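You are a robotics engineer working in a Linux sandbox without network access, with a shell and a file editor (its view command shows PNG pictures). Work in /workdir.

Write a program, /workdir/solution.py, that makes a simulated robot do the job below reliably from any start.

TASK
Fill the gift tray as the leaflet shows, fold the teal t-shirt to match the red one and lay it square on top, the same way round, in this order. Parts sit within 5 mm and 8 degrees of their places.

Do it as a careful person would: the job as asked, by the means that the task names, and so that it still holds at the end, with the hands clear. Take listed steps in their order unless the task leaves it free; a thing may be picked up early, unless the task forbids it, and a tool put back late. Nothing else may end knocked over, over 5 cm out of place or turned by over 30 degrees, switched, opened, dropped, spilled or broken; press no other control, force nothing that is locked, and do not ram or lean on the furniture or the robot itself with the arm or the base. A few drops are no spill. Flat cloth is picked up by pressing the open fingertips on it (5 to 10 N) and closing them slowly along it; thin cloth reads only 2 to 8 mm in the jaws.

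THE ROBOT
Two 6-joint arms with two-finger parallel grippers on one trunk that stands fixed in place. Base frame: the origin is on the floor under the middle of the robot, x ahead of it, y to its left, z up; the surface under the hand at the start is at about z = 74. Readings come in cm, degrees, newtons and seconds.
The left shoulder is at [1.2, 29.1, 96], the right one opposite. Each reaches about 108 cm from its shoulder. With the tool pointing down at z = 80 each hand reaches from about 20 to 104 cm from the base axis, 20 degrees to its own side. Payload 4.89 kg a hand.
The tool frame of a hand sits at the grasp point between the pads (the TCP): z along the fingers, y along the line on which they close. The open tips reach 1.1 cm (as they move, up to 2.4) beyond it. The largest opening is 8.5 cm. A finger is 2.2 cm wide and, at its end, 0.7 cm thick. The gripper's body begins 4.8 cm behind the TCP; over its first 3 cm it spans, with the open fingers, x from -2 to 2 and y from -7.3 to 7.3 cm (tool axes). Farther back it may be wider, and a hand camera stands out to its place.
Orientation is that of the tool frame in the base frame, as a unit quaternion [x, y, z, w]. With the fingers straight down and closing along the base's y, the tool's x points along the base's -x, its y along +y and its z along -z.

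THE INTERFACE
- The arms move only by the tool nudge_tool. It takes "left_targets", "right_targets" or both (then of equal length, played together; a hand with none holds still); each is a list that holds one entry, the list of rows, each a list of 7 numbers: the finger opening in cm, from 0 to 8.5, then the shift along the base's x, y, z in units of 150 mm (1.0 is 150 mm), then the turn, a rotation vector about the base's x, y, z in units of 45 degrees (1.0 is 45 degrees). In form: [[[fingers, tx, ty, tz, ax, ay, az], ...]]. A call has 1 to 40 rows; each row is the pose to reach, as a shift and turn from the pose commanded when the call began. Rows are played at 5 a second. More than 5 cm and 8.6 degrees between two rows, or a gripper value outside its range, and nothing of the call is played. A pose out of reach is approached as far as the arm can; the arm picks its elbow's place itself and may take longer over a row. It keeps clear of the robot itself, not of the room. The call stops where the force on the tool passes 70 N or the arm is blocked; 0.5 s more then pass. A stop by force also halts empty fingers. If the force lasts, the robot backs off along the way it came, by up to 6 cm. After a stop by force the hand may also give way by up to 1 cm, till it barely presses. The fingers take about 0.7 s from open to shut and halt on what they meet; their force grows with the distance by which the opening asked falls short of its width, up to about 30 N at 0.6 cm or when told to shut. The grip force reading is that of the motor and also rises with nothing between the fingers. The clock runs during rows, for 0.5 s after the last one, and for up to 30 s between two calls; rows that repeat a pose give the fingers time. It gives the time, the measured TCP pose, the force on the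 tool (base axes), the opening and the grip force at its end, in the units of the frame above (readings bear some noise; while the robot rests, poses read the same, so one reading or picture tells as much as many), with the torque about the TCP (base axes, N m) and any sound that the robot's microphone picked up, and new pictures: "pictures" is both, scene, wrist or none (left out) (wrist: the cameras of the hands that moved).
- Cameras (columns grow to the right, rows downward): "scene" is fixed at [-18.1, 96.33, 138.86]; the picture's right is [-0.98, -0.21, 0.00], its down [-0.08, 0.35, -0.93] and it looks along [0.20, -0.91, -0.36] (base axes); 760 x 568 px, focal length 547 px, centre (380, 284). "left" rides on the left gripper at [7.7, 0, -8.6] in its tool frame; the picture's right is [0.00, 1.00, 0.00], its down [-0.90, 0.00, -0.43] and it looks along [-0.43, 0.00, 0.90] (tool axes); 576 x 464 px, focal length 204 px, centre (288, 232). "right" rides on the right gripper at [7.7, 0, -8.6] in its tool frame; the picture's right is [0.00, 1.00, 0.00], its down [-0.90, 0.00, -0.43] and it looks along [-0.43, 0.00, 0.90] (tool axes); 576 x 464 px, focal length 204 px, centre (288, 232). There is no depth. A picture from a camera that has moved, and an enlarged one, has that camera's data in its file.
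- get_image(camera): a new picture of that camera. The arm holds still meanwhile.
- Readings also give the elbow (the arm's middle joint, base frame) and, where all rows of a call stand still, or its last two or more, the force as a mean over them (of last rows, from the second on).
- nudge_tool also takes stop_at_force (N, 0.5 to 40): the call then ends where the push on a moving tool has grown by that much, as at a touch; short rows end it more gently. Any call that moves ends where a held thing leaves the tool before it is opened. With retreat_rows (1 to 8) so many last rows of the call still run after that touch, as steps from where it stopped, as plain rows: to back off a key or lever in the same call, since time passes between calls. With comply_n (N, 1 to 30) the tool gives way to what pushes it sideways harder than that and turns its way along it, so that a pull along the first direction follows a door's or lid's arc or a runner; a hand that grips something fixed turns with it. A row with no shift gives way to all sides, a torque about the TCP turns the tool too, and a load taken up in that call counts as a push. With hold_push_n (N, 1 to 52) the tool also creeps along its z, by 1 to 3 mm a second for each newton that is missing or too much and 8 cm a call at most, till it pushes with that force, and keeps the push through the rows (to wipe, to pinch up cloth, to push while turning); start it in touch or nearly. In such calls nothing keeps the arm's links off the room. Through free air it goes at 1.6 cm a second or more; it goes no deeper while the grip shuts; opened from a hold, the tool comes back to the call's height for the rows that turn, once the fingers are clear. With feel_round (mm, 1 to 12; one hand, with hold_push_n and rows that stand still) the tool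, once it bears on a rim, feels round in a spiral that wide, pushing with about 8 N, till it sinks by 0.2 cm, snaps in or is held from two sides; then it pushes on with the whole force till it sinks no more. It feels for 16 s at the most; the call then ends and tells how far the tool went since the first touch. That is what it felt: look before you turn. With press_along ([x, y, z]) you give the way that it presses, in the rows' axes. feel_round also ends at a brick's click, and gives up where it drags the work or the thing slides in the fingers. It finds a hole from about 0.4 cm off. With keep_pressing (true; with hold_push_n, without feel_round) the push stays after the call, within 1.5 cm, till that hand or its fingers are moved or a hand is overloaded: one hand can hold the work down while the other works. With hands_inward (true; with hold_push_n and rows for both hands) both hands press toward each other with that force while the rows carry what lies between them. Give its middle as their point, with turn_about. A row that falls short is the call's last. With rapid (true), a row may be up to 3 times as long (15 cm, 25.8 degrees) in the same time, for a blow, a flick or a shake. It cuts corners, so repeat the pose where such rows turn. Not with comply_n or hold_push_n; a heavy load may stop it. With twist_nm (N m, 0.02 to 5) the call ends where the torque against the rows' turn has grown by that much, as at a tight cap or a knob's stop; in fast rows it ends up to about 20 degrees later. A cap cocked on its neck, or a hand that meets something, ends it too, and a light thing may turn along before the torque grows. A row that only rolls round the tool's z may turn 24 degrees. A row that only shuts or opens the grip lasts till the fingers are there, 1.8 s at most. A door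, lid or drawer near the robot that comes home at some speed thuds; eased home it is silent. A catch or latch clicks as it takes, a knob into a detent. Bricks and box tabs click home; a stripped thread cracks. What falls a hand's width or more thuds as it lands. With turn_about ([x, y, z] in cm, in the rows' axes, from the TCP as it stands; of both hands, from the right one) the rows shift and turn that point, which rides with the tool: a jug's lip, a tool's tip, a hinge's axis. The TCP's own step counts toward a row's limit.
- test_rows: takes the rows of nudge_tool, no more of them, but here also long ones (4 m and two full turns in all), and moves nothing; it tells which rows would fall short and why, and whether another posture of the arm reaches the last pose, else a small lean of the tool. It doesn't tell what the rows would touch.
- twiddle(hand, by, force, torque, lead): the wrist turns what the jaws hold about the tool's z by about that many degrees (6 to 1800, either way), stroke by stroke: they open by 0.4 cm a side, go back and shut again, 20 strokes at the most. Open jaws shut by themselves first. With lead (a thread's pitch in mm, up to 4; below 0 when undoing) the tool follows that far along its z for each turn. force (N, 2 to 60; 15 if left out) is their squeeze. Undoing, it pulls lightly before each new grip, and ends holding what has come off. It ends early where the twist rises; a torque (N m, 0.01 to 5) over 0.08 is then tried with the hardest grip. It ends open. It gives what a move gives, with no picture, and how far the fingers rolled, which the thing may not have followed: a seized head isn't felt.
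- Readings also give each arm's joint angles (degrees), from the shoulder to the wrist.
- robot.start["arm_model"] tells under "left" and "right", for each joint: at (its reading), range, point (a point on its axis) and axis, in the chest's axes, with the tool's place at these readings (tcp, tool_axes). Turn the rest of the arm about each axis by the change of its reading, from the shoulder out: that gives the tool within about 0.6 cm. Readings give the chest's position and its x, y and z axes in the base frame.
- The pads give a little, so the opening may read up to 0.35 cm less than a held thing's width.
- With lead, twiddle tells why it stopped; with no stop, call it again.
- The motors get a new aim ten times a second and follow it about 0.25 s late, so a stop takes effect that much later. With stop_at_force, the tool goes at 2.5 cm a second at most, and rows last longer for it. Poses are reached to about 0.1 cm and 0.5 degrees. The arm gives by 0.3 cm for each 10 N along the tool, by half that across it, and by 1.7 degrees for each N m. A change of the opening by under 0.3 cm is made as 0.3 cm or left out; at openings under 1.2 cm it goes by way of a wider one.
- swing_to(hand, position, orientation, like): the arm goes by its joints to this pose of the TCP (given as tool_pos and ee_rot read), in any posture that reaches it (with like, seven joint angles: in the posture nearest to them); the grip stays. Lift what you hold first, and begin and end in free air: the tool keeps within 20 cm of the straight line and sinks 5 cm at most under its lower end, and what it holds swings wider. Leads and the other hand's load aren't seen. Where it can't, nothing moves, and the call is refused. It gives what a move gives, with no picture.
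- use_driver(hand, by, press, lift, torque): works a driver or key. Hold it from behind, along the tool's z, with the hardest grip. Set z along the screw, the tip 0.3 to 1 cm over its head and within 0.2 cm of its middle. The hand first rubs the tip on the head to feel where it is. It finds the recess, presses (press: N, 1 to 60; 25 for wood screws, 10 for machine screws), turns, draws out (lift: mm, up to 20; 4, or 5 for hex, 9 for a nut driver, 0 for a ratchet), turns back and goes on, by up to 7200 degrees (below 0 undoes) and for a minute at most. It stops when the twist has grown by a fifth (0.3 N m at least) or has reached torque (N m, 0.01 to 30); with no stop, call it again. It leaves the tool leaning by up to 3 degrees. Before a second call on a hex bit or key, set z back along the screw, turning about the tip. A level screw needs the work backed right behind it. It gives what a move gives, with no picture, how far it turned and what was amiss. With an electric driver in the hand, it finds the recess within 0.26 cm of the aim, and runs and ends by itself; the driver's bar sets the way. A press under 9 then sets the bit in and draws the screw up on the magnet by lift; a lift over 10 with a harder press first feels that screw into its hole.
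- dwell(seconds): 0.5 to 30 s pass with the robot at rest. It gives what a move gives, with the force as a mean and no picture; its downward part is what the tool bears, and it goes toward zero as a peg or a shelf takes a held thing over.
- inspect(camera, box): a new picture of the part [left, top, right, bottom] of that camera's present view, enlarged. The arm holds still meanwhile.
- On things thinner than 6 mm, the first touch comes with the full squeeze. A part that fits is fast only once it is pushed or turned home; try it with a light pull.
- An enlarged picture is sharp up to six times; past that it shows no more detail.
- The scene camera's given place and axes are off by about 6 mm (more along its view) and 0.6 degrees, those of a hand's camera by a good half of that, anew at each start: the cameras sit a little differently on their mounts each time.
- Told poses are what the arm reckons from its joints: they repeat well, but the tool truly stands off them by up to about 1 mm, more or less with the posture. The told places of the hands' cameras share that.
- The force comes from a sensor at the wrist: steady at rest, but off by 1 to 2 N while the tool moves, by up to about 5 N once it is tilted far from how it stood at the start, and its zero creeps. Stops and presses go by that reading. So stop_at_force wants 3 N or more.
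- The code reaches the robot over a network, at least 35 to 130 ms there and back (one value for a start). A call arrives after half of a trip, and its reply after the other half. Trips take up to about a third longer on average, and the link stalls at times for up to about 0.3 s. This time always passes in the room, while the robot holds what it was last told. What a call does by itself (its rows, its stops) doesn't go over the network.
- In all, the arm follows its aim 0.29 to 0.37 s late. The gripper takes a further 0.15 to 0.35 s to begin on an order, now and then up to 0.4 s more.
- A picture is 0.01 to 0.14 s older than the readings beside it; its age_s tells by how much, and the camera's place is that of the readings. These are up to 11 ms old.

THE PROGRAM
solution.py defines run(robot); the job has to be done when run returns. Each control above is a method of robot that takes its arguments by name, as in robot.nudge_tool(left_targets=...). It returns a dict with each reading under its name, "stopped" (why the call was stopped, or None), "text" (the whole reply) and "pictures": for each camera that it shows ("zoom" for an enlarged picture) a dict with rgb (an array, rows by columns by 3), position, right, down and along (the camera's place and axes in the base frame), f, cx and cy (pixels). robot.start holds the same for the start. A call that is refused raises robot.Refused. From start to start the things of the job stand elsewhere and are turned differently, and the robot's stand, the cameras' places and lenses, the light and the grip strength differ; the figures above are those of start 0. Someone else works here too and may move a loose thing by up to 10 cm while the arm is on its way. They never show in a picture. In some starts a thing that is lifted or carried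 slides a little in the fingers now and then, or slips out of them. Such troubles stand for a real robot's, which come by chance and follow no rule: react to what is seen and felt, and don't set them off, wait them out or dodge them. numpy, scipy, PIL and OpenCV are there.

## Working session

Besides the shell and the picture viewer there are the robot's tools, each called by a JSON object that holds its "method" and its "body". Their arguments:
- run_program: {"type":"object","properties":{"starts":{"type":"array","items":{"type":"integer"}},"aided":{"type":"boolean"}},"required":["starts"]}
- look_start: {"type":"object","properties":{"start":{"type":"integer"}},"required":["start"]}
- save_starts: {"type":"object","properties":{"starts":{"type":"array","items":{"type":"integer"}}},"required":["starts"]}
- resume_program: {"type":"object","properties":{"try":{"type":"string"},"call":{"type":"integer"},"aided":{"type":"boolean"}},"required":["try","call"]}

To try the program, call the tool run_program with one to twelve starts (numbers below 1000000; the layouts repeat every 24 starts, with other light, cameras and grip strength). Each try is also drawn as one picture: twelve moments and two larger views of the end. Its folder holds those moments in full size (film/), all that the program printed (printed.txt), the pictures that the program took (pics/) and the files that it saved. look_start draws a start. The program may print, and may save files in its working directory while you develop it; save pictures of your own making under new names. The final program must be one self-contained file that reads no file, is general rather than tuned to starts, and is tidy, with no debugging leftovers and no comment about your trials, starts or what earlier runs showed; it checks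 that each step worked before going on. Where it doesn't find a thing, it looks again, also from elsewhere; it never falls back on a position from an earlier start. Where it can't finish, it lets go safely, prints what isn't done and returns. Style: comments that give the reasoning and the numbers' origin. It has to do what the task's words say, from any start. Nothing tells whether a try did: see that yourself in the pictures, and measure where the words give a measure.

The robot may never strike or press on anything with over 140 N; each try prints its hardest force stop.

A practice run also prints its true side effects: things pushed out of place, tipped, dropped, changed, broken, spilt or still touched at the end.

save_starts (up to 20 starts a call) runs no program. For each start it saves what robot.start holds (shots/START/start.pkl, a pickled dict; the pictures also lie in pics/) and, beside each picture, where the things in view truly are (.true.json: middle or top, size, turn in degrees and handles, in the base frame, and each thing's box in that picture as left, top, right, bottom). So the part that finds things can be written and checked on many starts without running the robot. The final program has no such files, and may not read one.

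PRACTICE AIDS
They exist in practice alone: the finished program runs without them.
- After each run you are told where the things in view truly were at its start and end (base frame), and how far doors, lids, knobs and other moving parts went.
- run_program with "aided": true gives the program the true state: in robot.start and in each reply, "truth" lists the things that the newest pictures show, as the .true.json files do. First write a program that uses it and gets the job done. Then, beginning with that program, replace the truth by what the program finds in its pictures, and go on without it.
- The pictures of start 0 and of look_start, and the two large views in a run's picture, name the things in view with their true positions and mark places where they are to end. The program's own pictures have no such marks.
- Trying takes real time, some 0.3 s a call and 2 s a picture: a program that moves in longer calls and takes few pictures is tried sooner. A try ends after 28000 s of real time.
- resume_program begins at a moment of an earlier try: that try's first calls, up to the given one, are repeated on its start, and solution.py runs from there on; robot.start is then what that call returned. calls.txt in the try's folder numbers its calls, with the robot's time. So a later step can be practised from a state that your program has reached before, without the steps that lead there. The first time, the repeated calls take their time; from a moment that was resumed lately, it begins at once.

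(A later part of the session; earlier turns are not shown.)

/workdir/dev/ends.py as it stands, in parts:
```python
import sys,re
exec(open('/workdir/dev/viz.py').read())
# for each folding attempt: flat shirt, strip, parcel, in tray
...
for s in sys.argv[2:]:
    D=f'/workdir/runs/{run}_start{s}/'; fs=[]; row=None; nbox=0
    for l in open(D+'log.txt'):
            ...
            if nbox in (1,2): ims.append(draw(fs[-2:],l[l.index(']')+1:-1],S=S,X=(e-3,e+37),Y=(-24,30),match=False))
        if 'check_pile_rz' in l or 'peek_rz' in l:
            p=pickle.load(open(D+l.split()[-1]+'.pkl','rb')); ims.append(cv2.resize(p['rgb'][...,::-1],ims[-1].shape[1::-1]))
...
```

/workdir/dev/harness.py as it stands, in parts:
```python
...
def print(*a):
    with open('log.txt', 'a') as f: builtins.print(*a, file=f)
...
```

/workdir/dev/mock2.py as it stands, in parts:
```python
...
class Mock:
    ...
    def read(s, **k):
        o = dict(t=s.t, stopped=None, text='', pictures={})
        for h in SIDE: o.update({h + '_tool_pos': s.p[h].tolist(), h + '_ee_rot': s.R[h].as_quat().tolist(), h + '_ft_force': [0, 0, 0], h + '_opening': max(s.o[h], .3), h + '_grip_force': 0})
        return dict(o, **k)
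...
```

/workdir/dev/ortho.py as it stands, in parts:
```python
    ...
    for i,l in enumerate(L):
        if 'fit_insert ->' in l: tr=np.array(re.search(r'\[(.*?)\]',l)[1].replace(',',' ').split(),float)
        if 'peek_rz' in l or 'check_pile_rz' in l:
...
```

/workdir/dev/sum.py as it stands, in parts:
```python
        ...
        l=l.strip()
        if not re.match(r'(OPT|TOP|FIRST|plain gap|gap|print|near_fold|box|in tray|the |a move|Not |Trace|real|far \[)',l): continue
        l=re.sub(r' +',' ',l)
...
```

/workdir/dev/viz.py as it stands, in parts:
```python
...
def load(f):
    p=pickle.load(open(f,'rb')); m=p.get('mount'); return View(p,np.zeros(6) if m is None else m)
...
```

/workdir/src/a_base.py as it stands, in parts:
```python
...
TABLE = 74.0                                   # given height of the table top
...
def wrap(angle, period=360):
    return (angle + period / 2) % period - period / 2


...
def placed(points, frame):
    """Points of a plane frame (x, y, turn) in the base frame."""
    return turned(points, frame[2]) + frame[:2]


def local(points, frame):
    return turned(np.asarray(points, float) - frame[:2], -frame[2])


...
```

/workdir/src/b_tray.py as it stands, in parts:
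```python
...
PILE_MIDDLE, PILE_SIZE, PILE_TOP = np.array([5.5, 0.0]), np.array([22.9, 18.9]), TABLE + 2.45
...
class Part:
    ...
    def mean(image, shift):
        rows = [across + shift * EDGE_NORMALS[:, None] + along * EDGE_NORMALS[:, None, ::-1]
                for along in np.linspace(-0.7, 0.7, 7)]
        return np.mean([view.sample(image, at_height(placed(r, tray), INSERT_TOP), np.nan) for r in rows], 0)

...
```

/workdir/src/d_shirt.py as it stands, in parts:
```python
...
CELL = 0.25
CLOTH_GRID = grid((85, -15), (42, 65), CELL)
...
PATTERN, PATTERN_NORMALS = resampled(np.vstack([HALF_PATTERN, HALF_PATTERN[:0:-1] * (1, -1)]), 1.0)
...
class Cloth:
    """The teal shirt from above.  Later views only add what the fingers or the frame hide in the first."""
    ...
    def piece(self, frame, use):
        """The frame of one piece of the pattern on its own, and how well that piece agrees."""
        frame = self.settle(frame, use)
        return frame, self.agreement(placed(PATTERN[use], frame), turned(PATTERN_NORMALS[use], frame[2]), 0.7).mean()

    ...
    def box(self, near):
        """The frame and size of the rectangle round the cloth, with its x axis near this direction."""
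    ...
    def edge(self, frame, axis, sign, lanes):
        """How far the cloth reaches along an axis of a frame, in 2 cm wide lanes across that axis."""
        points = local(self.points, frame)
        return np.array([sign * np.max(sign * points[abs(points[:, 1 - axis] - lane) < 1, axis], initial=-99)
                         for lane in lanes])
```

View /workdir/tmp/m2.png

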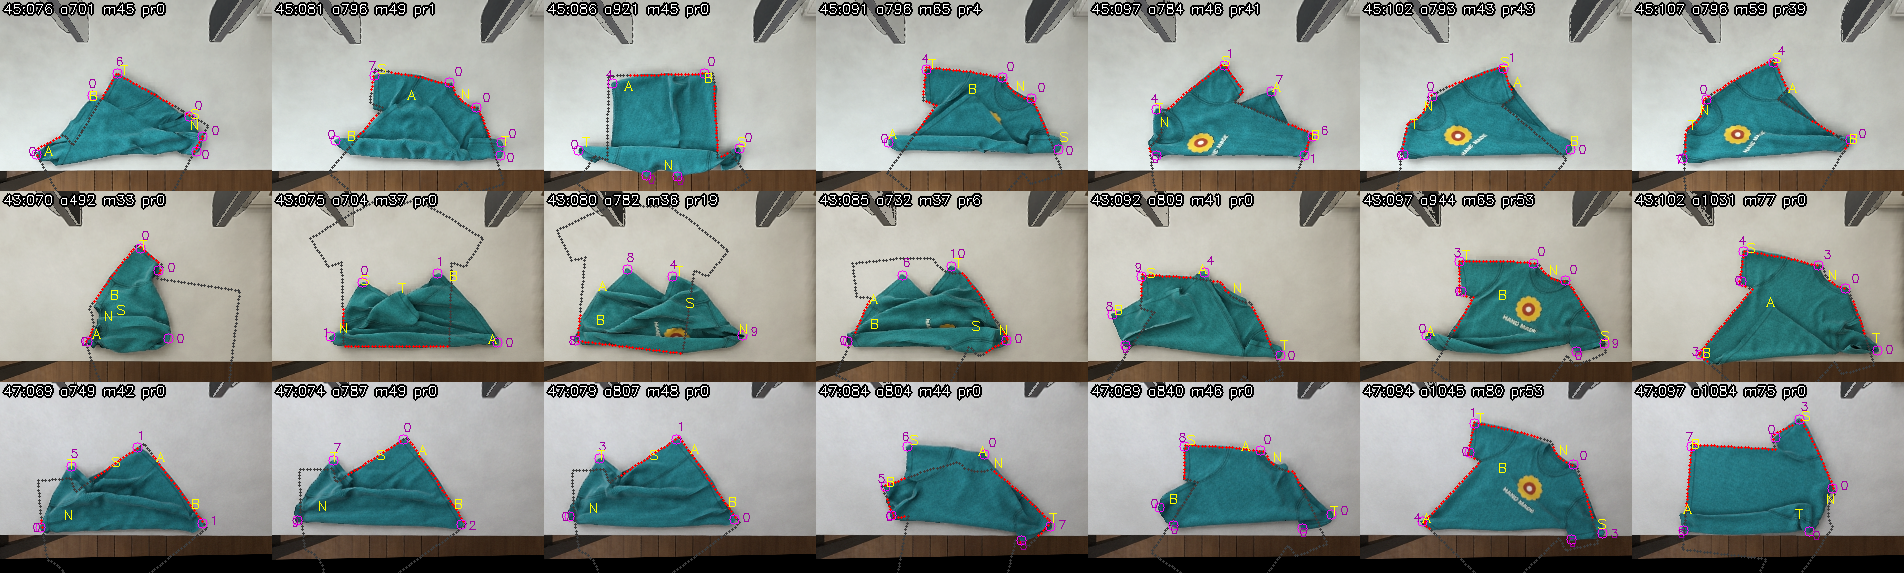

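```bash
cd /workdir; cat > dev/prof.py <<'E'
import re
exec(open('/workdir/dev/viz.py').read())
for a in sys.argv[1:]:
    run,s=a.split(':'); D=f'/workdir/runs/{run}_start{s}/'; L=open(D+'log.txt').read().split('\n'); tr=None
    for i,l in enumerate(L):
        if 'fit_insert ->' in l: tr=np.array(re.search(r'\[(.*?)\]',l)[1].replace(',',' ').split(),float)
        if 'check_pile_r' in l and 'pic' in l and l.endswith('_r') or 'peek_rz' in l:
            v=load(D+l.split()[-1]+'.pkl'); c=Cloth([v],PILE_TOP+2); fr,size=c.box(tr[2])
            lanes=np.arange(-size[0]/2+2,size[0]/2-2.4,1.0)
            E=[abs(c.edge(fr,1,sg,lanes)) for sg in (1,-1)]
            best=max((c.piece(np.array([*placed((size[0]/2,y),fr),fr[2]+180+t]),PATTERN[:,0]<2.5) for y in (-1.5,0,1.5) for t in (-6,0,6)),key=lambda p:p[1])
            print(s,l[-2:],size,'fill %.3f'%(c.area/size.prod()),'step',np.array([max(e[:-2]-e[2:]) for e in E]),'ptp',np.array([np.ptp(e) for e in E]),'collar %.2f'%best[1],local(best[0][:2],fr),'%.0f'%wrap(best[0][2]-180-fr[2]),'print',local(CLOTH_GRID[c.print].mean(0),fr),c.print.sum()*CELL**2)
E
python3 dev/prof.py 023:{36,37,38,39,40,41,42,43,44,46,47} 022:31; cat dev/ends.py; cat dev/mock2.py
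```

```text
36 _r [23.5 18.3] fill 0.935 step [0.5 0.5] ptp [0.7 0.8] collar 0.76 [11.8  0.1] 3 print [-1.6  1.1] 57.375
36 rz [23.7 18.1] fill 0.933 step [0.5 0.5] ptp [0.7 0.6] collar 0.76 [11.9  0.3] 2 print [-1.6  1. ] 57.3125
37 _r [23.1 20.1] fill 0.941 step [0.2 1.1] ptp [0.4 1.2] collar 0.81 [11.9  0.3] 1 print [-2.   1.2] 51.5625
37 rz [23.  19.9] fill 0.947 step [0.2 0.8] ptp [0.3 1. ] collar 0.87 [11.7 -0.1] 0 print [-2.   1.2] 50.5625
38 _r [23.8 20.7] fill 0.873 step [2.4 0.7] ptp [2.6 1.5] collar 0.76 [11.4 -1.8] -10 print [-1.9  0. ] 55.375
38 rz [23.7 20.6] fill 0.873 step [2.4 0.7] ptp [2.5 1.3] collar 0.78 [11.5 -1.9] -7 print [-1.7 -0.1] 54.5
39 _r [23.3 18.1] fill 0.917 step [1.2 0.5] ptp [1.2 0.7] collar 0.75 [11.7 -1.2] -5 print [-1.7  0.5] 58.0
39 rz [23.4 18. ] fill 0.910 step [1.2 0.3] ptp [1.2 0.7] collar 0.75 [11.6 -1.5] -4 print [-1.8  0.5] 56.6875
40 _r [22.8 18.9] fill 0.881 step [1.7 0.5] ptp [2.2 0.8] collar 0.79 [11.6 -1.2] -3 print [-1.6  0.2] 56.9375
40 rz [23.  18.8] fill 0.874 step [1.8 0.4] ptp [2.1 1.1] collar 0.81 [11.3 -1.5] -4 print [-1.8  0.3] 56.6875
41 _r [22.5 17.8] fill 0.912 step [0.1 1.1] ptp [0.3 1.4] collar 0.77 [11.4  0.4] 1 print [-1.5  1.3] 59.1875
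41 rz [22.6 17.8] fill 0.913 step [0.1 1.2] ptp [0.4 1.4] collar 0.78 [11.3  0.8] 3 print [-1.5  1.3] 57.875
42 _r [23.  17.8] fill 0.940 step [0.2 0.4] ptp [0.3 0.5] collar 0.72 [11.7 -0.2] -2 print [-1.9  0.6] 59.3125
42 rz [22.9 17.7] fill 0.945 step [0.1 0.5] ptp [0.4 0.6] collar 0.70 [11.7 -0.6] -1 print [-1.9  0.5] 58.0625
43 _r [22.9 17.9] fill 0.952 step [0.3 0.6] ptp [0.5 0.6] collar 0.76 [11.9 -0.5] 2 print [-1.5  1.3] 57.375
43 rz [23.  17.9] fill 0.955 step [0.3 0.6] ptp [0.5 0.6] collar 0.76 [11.9 -0.2] 2 print [-1.4  1.3] 56.25
44 _r [23.5 19.8] fill 0.875 step [2.2 0.8] ptp [2.2 1.2] collar 0.69 [11.9 -1.2] -3 print [-1.2 -1.1] 55.3125
44 rz [23.6 19.9] fill 0.868 step [2.4 1.3] ptp [2.4 1.4] collar 0.70 [11.8 -1.4] -1 print [-1.2 -1.2] 54.0625
46 _r [22.6 19.5] fill 0.916 step [1.5 0.2] ptp [1.6 0.7] collar 0.81 [11.4 -1.1] -1 print [-1.6  0.5] 57.75
46 rz [22.5 19.2] fill 0.923 step [1.8 0.2] ptp [1.8 0.4] collar 0.82 [11.4 -1.2] -1 print [-1.6  0.4] 56.6875
47 _r [23.  17.1] fill 0.896 step [0.2 0.6] ptp [0.4 0.7] collar 0.58 [11.2  1.5] 3 print [-2.5  0.7] 57.0
47 rz [23.1 17.1] fill 0.895 step [0.4 0.9] ptp [0.5 1. ] collar 0.59 [11.1  1.6] 5 print [-2.5  0.7] 54.875
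31 _r [23.5 19.2] fill 0.933 step [0.9 0.2] ptp [0.9 0.8] collar 0.83 [12.1 -0.9] 0 print [-1.3 -0.6] 54.5625
31 rz [23.4 19.1] fill 0.931 step [1.  0.3] ptp [1.  0.8] collar 0.89 [12. -1.] 0 print [-1.4 -0.7] 53.5625
import sys,re
exec(open('/workdir/dev/viz.py').read())
# for each folding attempt: flat shirt, strip, parcel, in tray
run=sys.argv[1]; ims=[]; S=6
for s in sys.argv[2:]:
    D=f'/workdir/runs/{run}_start{s}/'; fs=[]; row=None; nbox=0
    for l in open(D+'log.txt'):
        if '_scan_r' in l: fs.append(D+l.split()[-1]+'.pkl')
        if l.startswith('FILLED'): e=float(re.search(r'\] ([\d.]+) \[',l)[1])
        if l.startswith('far ['):
            while len(ims)%4: ims.append(ims[-1]*0)
            ims.append(draw(fs[-2:],f'{s}',S=S,X=(e-3,e+37),Y=(-24,30),match=False)); nbox=0
        if l.startswith('box'):
            nbox+=1
            if nbox in (1,2): ims.append(draw(fs[-2:],l[l.index(']')+1:-1],S=S,X=(e-3,e+37),Y=(-24,30),match=False))
        if 'check_pile_rz' in l or 'peek_rz' in l:
            p=pickle.load(open(D+l.split()[-1]+'.pkl','rb')); ims.append(cv2.resize(p['rgb'][...,::-1],ims[-1].shape[1::-1]))
            T={t['name']:t for t in p['truth']}; t=T['teal t-shirt']; tr=T['card gift tray']; fr=np.array([*tr['centre'][:2],tr['yaw']+90])
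            print(s,'corners',(local(np.array(t['corners'])[:,:2],fr)-PILE_MIDDLE).tolist().__repr__()[:0],(local(np.array(t['corners'])[:,:2],fr)-PILE_MIDDLE).ravel(),'neck',local(t['neck'][:2],fr)-PILE_MIDDLE,'top',t['top_z'],t['lies_open'])
sheet(ims,4)
"""Dry run of the cloth code: rows are checked, pictures are drawn from scripted outlines."""
import sys, pickle, glob, traceback
src = ''.join(open(f).read() for f in sorted(glob.glob('/workdir/src/*.py')))
exec(src); np.set_printoptions(precision=1, suppress=True, linewidth=200)
FULL = np.vstack([HALF_PATTERN, HALF_PATTERN[:0:-1] * (1, -1)])
def recorded(s, pat='*_end*_*.pkl'):
    V = [View(pickle.load(open(f, 'rb')), np.zeros(6)) for f in sorted(glob.glob(f'/workdir/runs/011_start{s}/' + pat))[::-1]]
    return Cloth(V).rim
class Mock:
    class Refused(Exception): pass
    def __init__(s):
        s.p = {h: PARK[h][:3].copy() for h in SIDE}; s.R = {h: rotation(PARK[h]) for h in SIDE}; s.o = {h: 8.5 for h in SIDE}; s.t = 0
        s.start = s.read(); s.scene = lambda who: []; s.span = 52
    def read(s, **k):
        o = dict(t=s.t, stopped=None, text='', pictures={})
        for h in SIDE: o.update({h + '_tool_pos': s.p[h].tolist(), h + '_ee_rot': s.R[h].as_quat().tolist(), h + '_ft_force': [0, 0, 0], h + '_opening': max(s.o[h], .3), h + '_grip_force': 0})
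        return dict(o, **k)
    def spare(s, h, p, R):
        along = R.apply([0, 0, 1]); lean = unit(bearing(along)) * np.degrees(np.arccos(np.clip(-along[2], -1, 1)))
        yaw = bearing((leaning(lean).inv() * R).apply([-1, 0, 0]))
        return spare_reach(h, pose(p, yaw, 0, lean)), wrap(yaw - outward(h, p))
    def test_rows(s, **k):
        for h in SIDE:
            for r in k.get(h + '_targets', [[]])[0]:
                if s.spare(h, s.p[h] + 15 * np.array(r[1:4]), Rotation.from_rotvec(np.array(r[4:]) * 45, degrees=True) * s.R[h])[0] < 0: return {'would fall short': 1}
        return {}
    def nudge_tool(s, rapid=False, stop_at_force=None, **k):
        hs = [h for h in SIDE if h + '_targets' in k]; n = {len(k[h + '_targets'][0]) for h in hs}; assert len(n) == 1 and max(n) <= 40
        p0, R0 = dict(s.p), dict(s.R); who = [f.name for f in traceback.extract_stack()][-5:-2]; stop = None; worst = 99; near = 99; low = 999
        for i in range(max(n)):
            for h in hs:
                r = k[h + '_targets'][0][i]; p = p0[h] + 15 * np.array(r[1:4]); R = Rotation.from_rotvec(np.array(r[4:]) * 45, degrees=True) * R0[h]
                m = 3 if rapid else 1
                assert norm(p - s.p[h]) <= 5 * m and np.degrees((R * s.R[h].inv()).magnitude()) <= 8.6 * m, (who, i, norm(p - s.p[h]))
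                s.p[h], s.R[h], s.o[h] = p, R, r[0]; sp, tw = s.spare(h, p, R); worst = min(worst, sp)
                if abs(tw) > 160: print('  TWIST', who, h, tw)
                low = min(low, (p + R.apply([7.7, 0, -8.6]))[2] - 74)
            s.t += .2; near = min(near, norm(s.p['left'] - s.p['right']))
            if stop_at_force == 3.5 and norm(s.p['left'] - s.p['right']) > s.span + 1: stop = 'force'; break
        s.t += .6
        if VERB or worst < 0 or low < 4: print('  SHORT' if worst < 0 else '  ', f't{s.t:.0f}', who, f'rows {i + 1} spare {worst:.1f} near {near:.0f} cam {low:.0f}', *[s.p[h] for h in hs])
        return s.read(stopped=stop)
    def get_image(s, camera):
        R = s.R[camera]; pic = dict(position=s.p[camera] + R.apply([7.7, 0, -8.6]), right=R.apply([0, 1, 0]), down=R.apply([-.9026, 0, -.4305]), along=R.apply([-.4305, 0, .9026]), f=204, cx=288, cy=232, rgb=np.full((464, 576, 3), 170, np.uint8))
        v = View(pic, np.zeros(6))
        for poly in s.scene([f.name for f in traceback.extract_stack()]): cv2.fillPoly(pic['rgb'], [np.rint(v.project(at_height(poly, 74.3)) * 16).astype(np.int32)], (25, 105, 105), shift=4)
        return dict(pictures={camera: pic, 'zoom': pic})
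    def inspect(s, camera, box): return s.get_image(camera)
def rect(frame, x0, x1, y): return placed([(x0, -y), (x1, -y), (x1, y), (x0, y)], frame)
def trial(state, edge):
    m = Mock(); rig = Rig(m); f = Filler(rig); f.table_edge = edge; f.tray = np.array([edge + 24.2, -63, 0]); f.follow_tray = lambda: None
    fo = Folder(rig, f); S = dict(state='heap', n=0)
    def wrapf(name, before=None, after=None):
        g = getattr(fo, name)
        def w(*a):
            if VERB: print(name)
            before and before(*a); r = g(*a); after and after(*a); return r
        setattr(fo, name, w)
    def side(*a): m.span = 35.5; S['state'] = 'near'
    wrapf('lay_by_side', side); wrapf('shake_out', lambda *a: setattr(m, 'span', 52), lambda *a: S.update(state='diag'))
    def scene(who):
        if 'lowest_corner' in who:
            sd = 1 if m.o['left'] == 0 else -1; d = 22 * SHORT * (m.p['left' if sd > 0 else 'right'][2] > 90)
            return [np.array([(edge + 17, (d - 5) * sd), (edge + 22, (2 + d) * sd), (edge + 22, 30 * sd), (edge + 12, 30 * sd), (edge + 13, d * sd)])]
        if S['state'] == 'heap': return [recorded(state, '*heap_*.pkl')]
        if S['state'] == 'diag': return [Cloth([View(pickle.load(open(f'/workdir/runs/018_start12/{k}_scan_r.pkl','rb')),np.zeros(6)) for k in ('078','079')]).rim + (edge - 59.8, 0)]
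        fr = np.array([edge + 10.2, 3 - 21.6, 92])
        if 'check_pile' in who or 'clear_tray' in who: return [rect(f.tray, -5.5, 16.5, 9.3)]
        if 'put_in_tray' in who: return [rect(fr + (0, 15, 0), 0, 22.3, 9.4)]
        if 'fold_in_half' in who: return [rect(fr, 0, 43.3, 9.4)]
        return [placed(np.c_[FULL[:, 0], np.minimum(FULL[:, 1], 9.5)], fr)]
    m.scene = scene
    try: fo.fold()
    except (GiveUp, Setback) as e: print('ENDED', e)
    print('== state', state, edge, 't', round(m.t))
VERB = '-v' in sys.argv; SHORT = '-s' in sys.argv; ROUNDS = 4
for a in sys.argv[1:]:
    if '=' in a: OPT[a.split('=')[0]] = eval(a.split('=')[1])
for st in [int(a) for a in sys.argv[1:] if a.isdigit()]:
    for edge in (64.5, 59.7)[:1 if VERB else 2]: trial(st, edge)
```

```bash
cd /workdir; cat > dev/strip.py <<'E'
import re
exec(open('/workdir/dev/viz.py').read())
run=sys.argv[1]
for s in sys.argv[2:]:
    D=f'/workdir/runs/{run}_start{s}/'; fs=[]; want=False
    for l in open(D+'log.txt'):
        if '_scan_r' in l: fs.append(D+l.split()[-1]+'.pkl')
        if l.startswith('near_fold'): nf=l; h=np.array(re.search(r'half \[(.*?)\]',l)[1].split(),float)
        if l.startswith('far ['): want=True
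        if l.startswith('SCAN') and want:
            want=False; c=Cloth([load(f) for f in fs[-2:]],TABLE+.6); fr,size=c.box(90)
            lanes=np.arange(6,42.1,2)-size[0]/2; E=np.array([c.edge(fr,1,sg,lanes) for sg in (1,-1)])
            P=[np.polyfit(lanes,e,1) for e in E]; res=[abs(np.polyval(p,lanes)-e).max() for p,e in zip(P,E)]
            w=np.polyval(P[0]-P[1],np.array([3,41])-size[0]/2)
            best=max((c.piece(np.array([*placed((-size[0]/2,y),fr),fr[2]+t]),PATTERN[:,0]<2.5) for y in (-1.5,0,1.5) for t in (-6,0,6)),key=lambda p:p[1])
            hem=c.edge(fr,0,1,np.array([-6,-3,0,3,6]))
            print(s,'halves',h,'plan %.1f'%np.clip(2*h[0],17.8,19.5),'got',w,'res',np.array(res),'size',size,'fill %.3f'%(c.area/size.prod()),'collar %.2f'%best[1],local(best[0][:2],fr)[1:],'%.0f'%wrap(best[0][2]-fr[2]),'hem',hem-size[0]/2,'pr',c.print.sum()*CELL**2)
E
python3 dev/strip.py 023 36 37 38 39 40 41 42 43 44 46 47; python3 dev/ends.py 023 36 38 40 44 47 >/dev/null
```

```text
36 halves [8.1 8.1] plan 17.8 got [17.4 16.6] res [0.4 0.2] size [44.3 17.5] fill 0.943 collar 0.72 [1.1] 4 hem [-0.5 -1.  -1.1 -0.3  0. ] pr 0.0
37 halves [9.7 9.8] plan 19.4 got [19. 19.] res [0.6 0.5] size [43.6 19.8] fill 0.934 collar 0.70 [-0.] 1 hem [-1.  -1.  -0.7 -0.2  0. ] pr 0.0
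38 halves [9.2 8.4] plan 18.3 got [18.4 17.9] res [0.2 0.1] size [44.5 18.4] fill 0.954 collar 0.92 [0.2] 2 hem [-0.4 -0.4 -0.7 -0.9 -0.7] pr 0.0
39 halves [8.8 8.5] plan 17.8 got [16.8 16.2] res [0.5 0.3] size [44. 17.] fill 0.943 collar 0.81 [-0.5] 3 hem [-0.1 -0.3 -1.1 -1.1 -0.6] pr 0.0
40 halves [8.4 8.5] plan 17.8 got [16.6 16.4] res [0.6 0.2] size [44.1 16.9] fill 0.955 collar 0.84 [-0.1] 1 hem [-0.2 -0.3 -1.  -0.7  0.2] pr 0.0
41 halves [8.6 9.4] plan 17.8 got [16.6 16.3] res [0.8 0.3] size [44.1 16.9] fill 0.942 collar 0.76 [-0.1] -2 hem [-0.3 -0.5 -1.  -0.7  0.1] pr 0.0
42 halves [9.1 8.7] plan 18.3 got [17. 17.] res [0.3 0.2] size [44.1 17.4] fill 0.943 collar 0.67 [-1.3] -2 hem [-0.1 -0.3 -1.  -1.  -0.4] pr 0.0
43 halves [8.5 9.1] plan 17.8 got [17.5 16.9] res [0.7 0.2] size [44.1 17.7] fill 0.940 collar 0.78 [0.3] -1 hem [-0.1 -0.2 -0.9  0.1  0. ] pr 0.0
44 halves [9.4 7.6] plan 18.9 got [16.4 17.6] res [0.4 0.2] size [44.  17.9] fill 0.917 collar 0.83 [-1.1] 0 hem [-0.7 -1.6 -1.7  0.2 -0.8] pr 0.0
46 halves [9.3 8.8] plan 18.7 got [17.6 17.3] res [0.4 0.2] size [44.2 17.9] fill 0.950 collar 0.85 [-0.7] 2 hem [ 0.  -0.3 -0.5 -0.5 -0.6] pr 0.0
47 halves [ 7.9 10.4] plan 17.8 got [16.3 16.8] res [0.6 0.4] size [44.5 17.4] fill 0.882 collar 0.51 [0.9] -6 hem [-2.2 -2.  -1.5  0.2 -0.3] pr 0.0
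```

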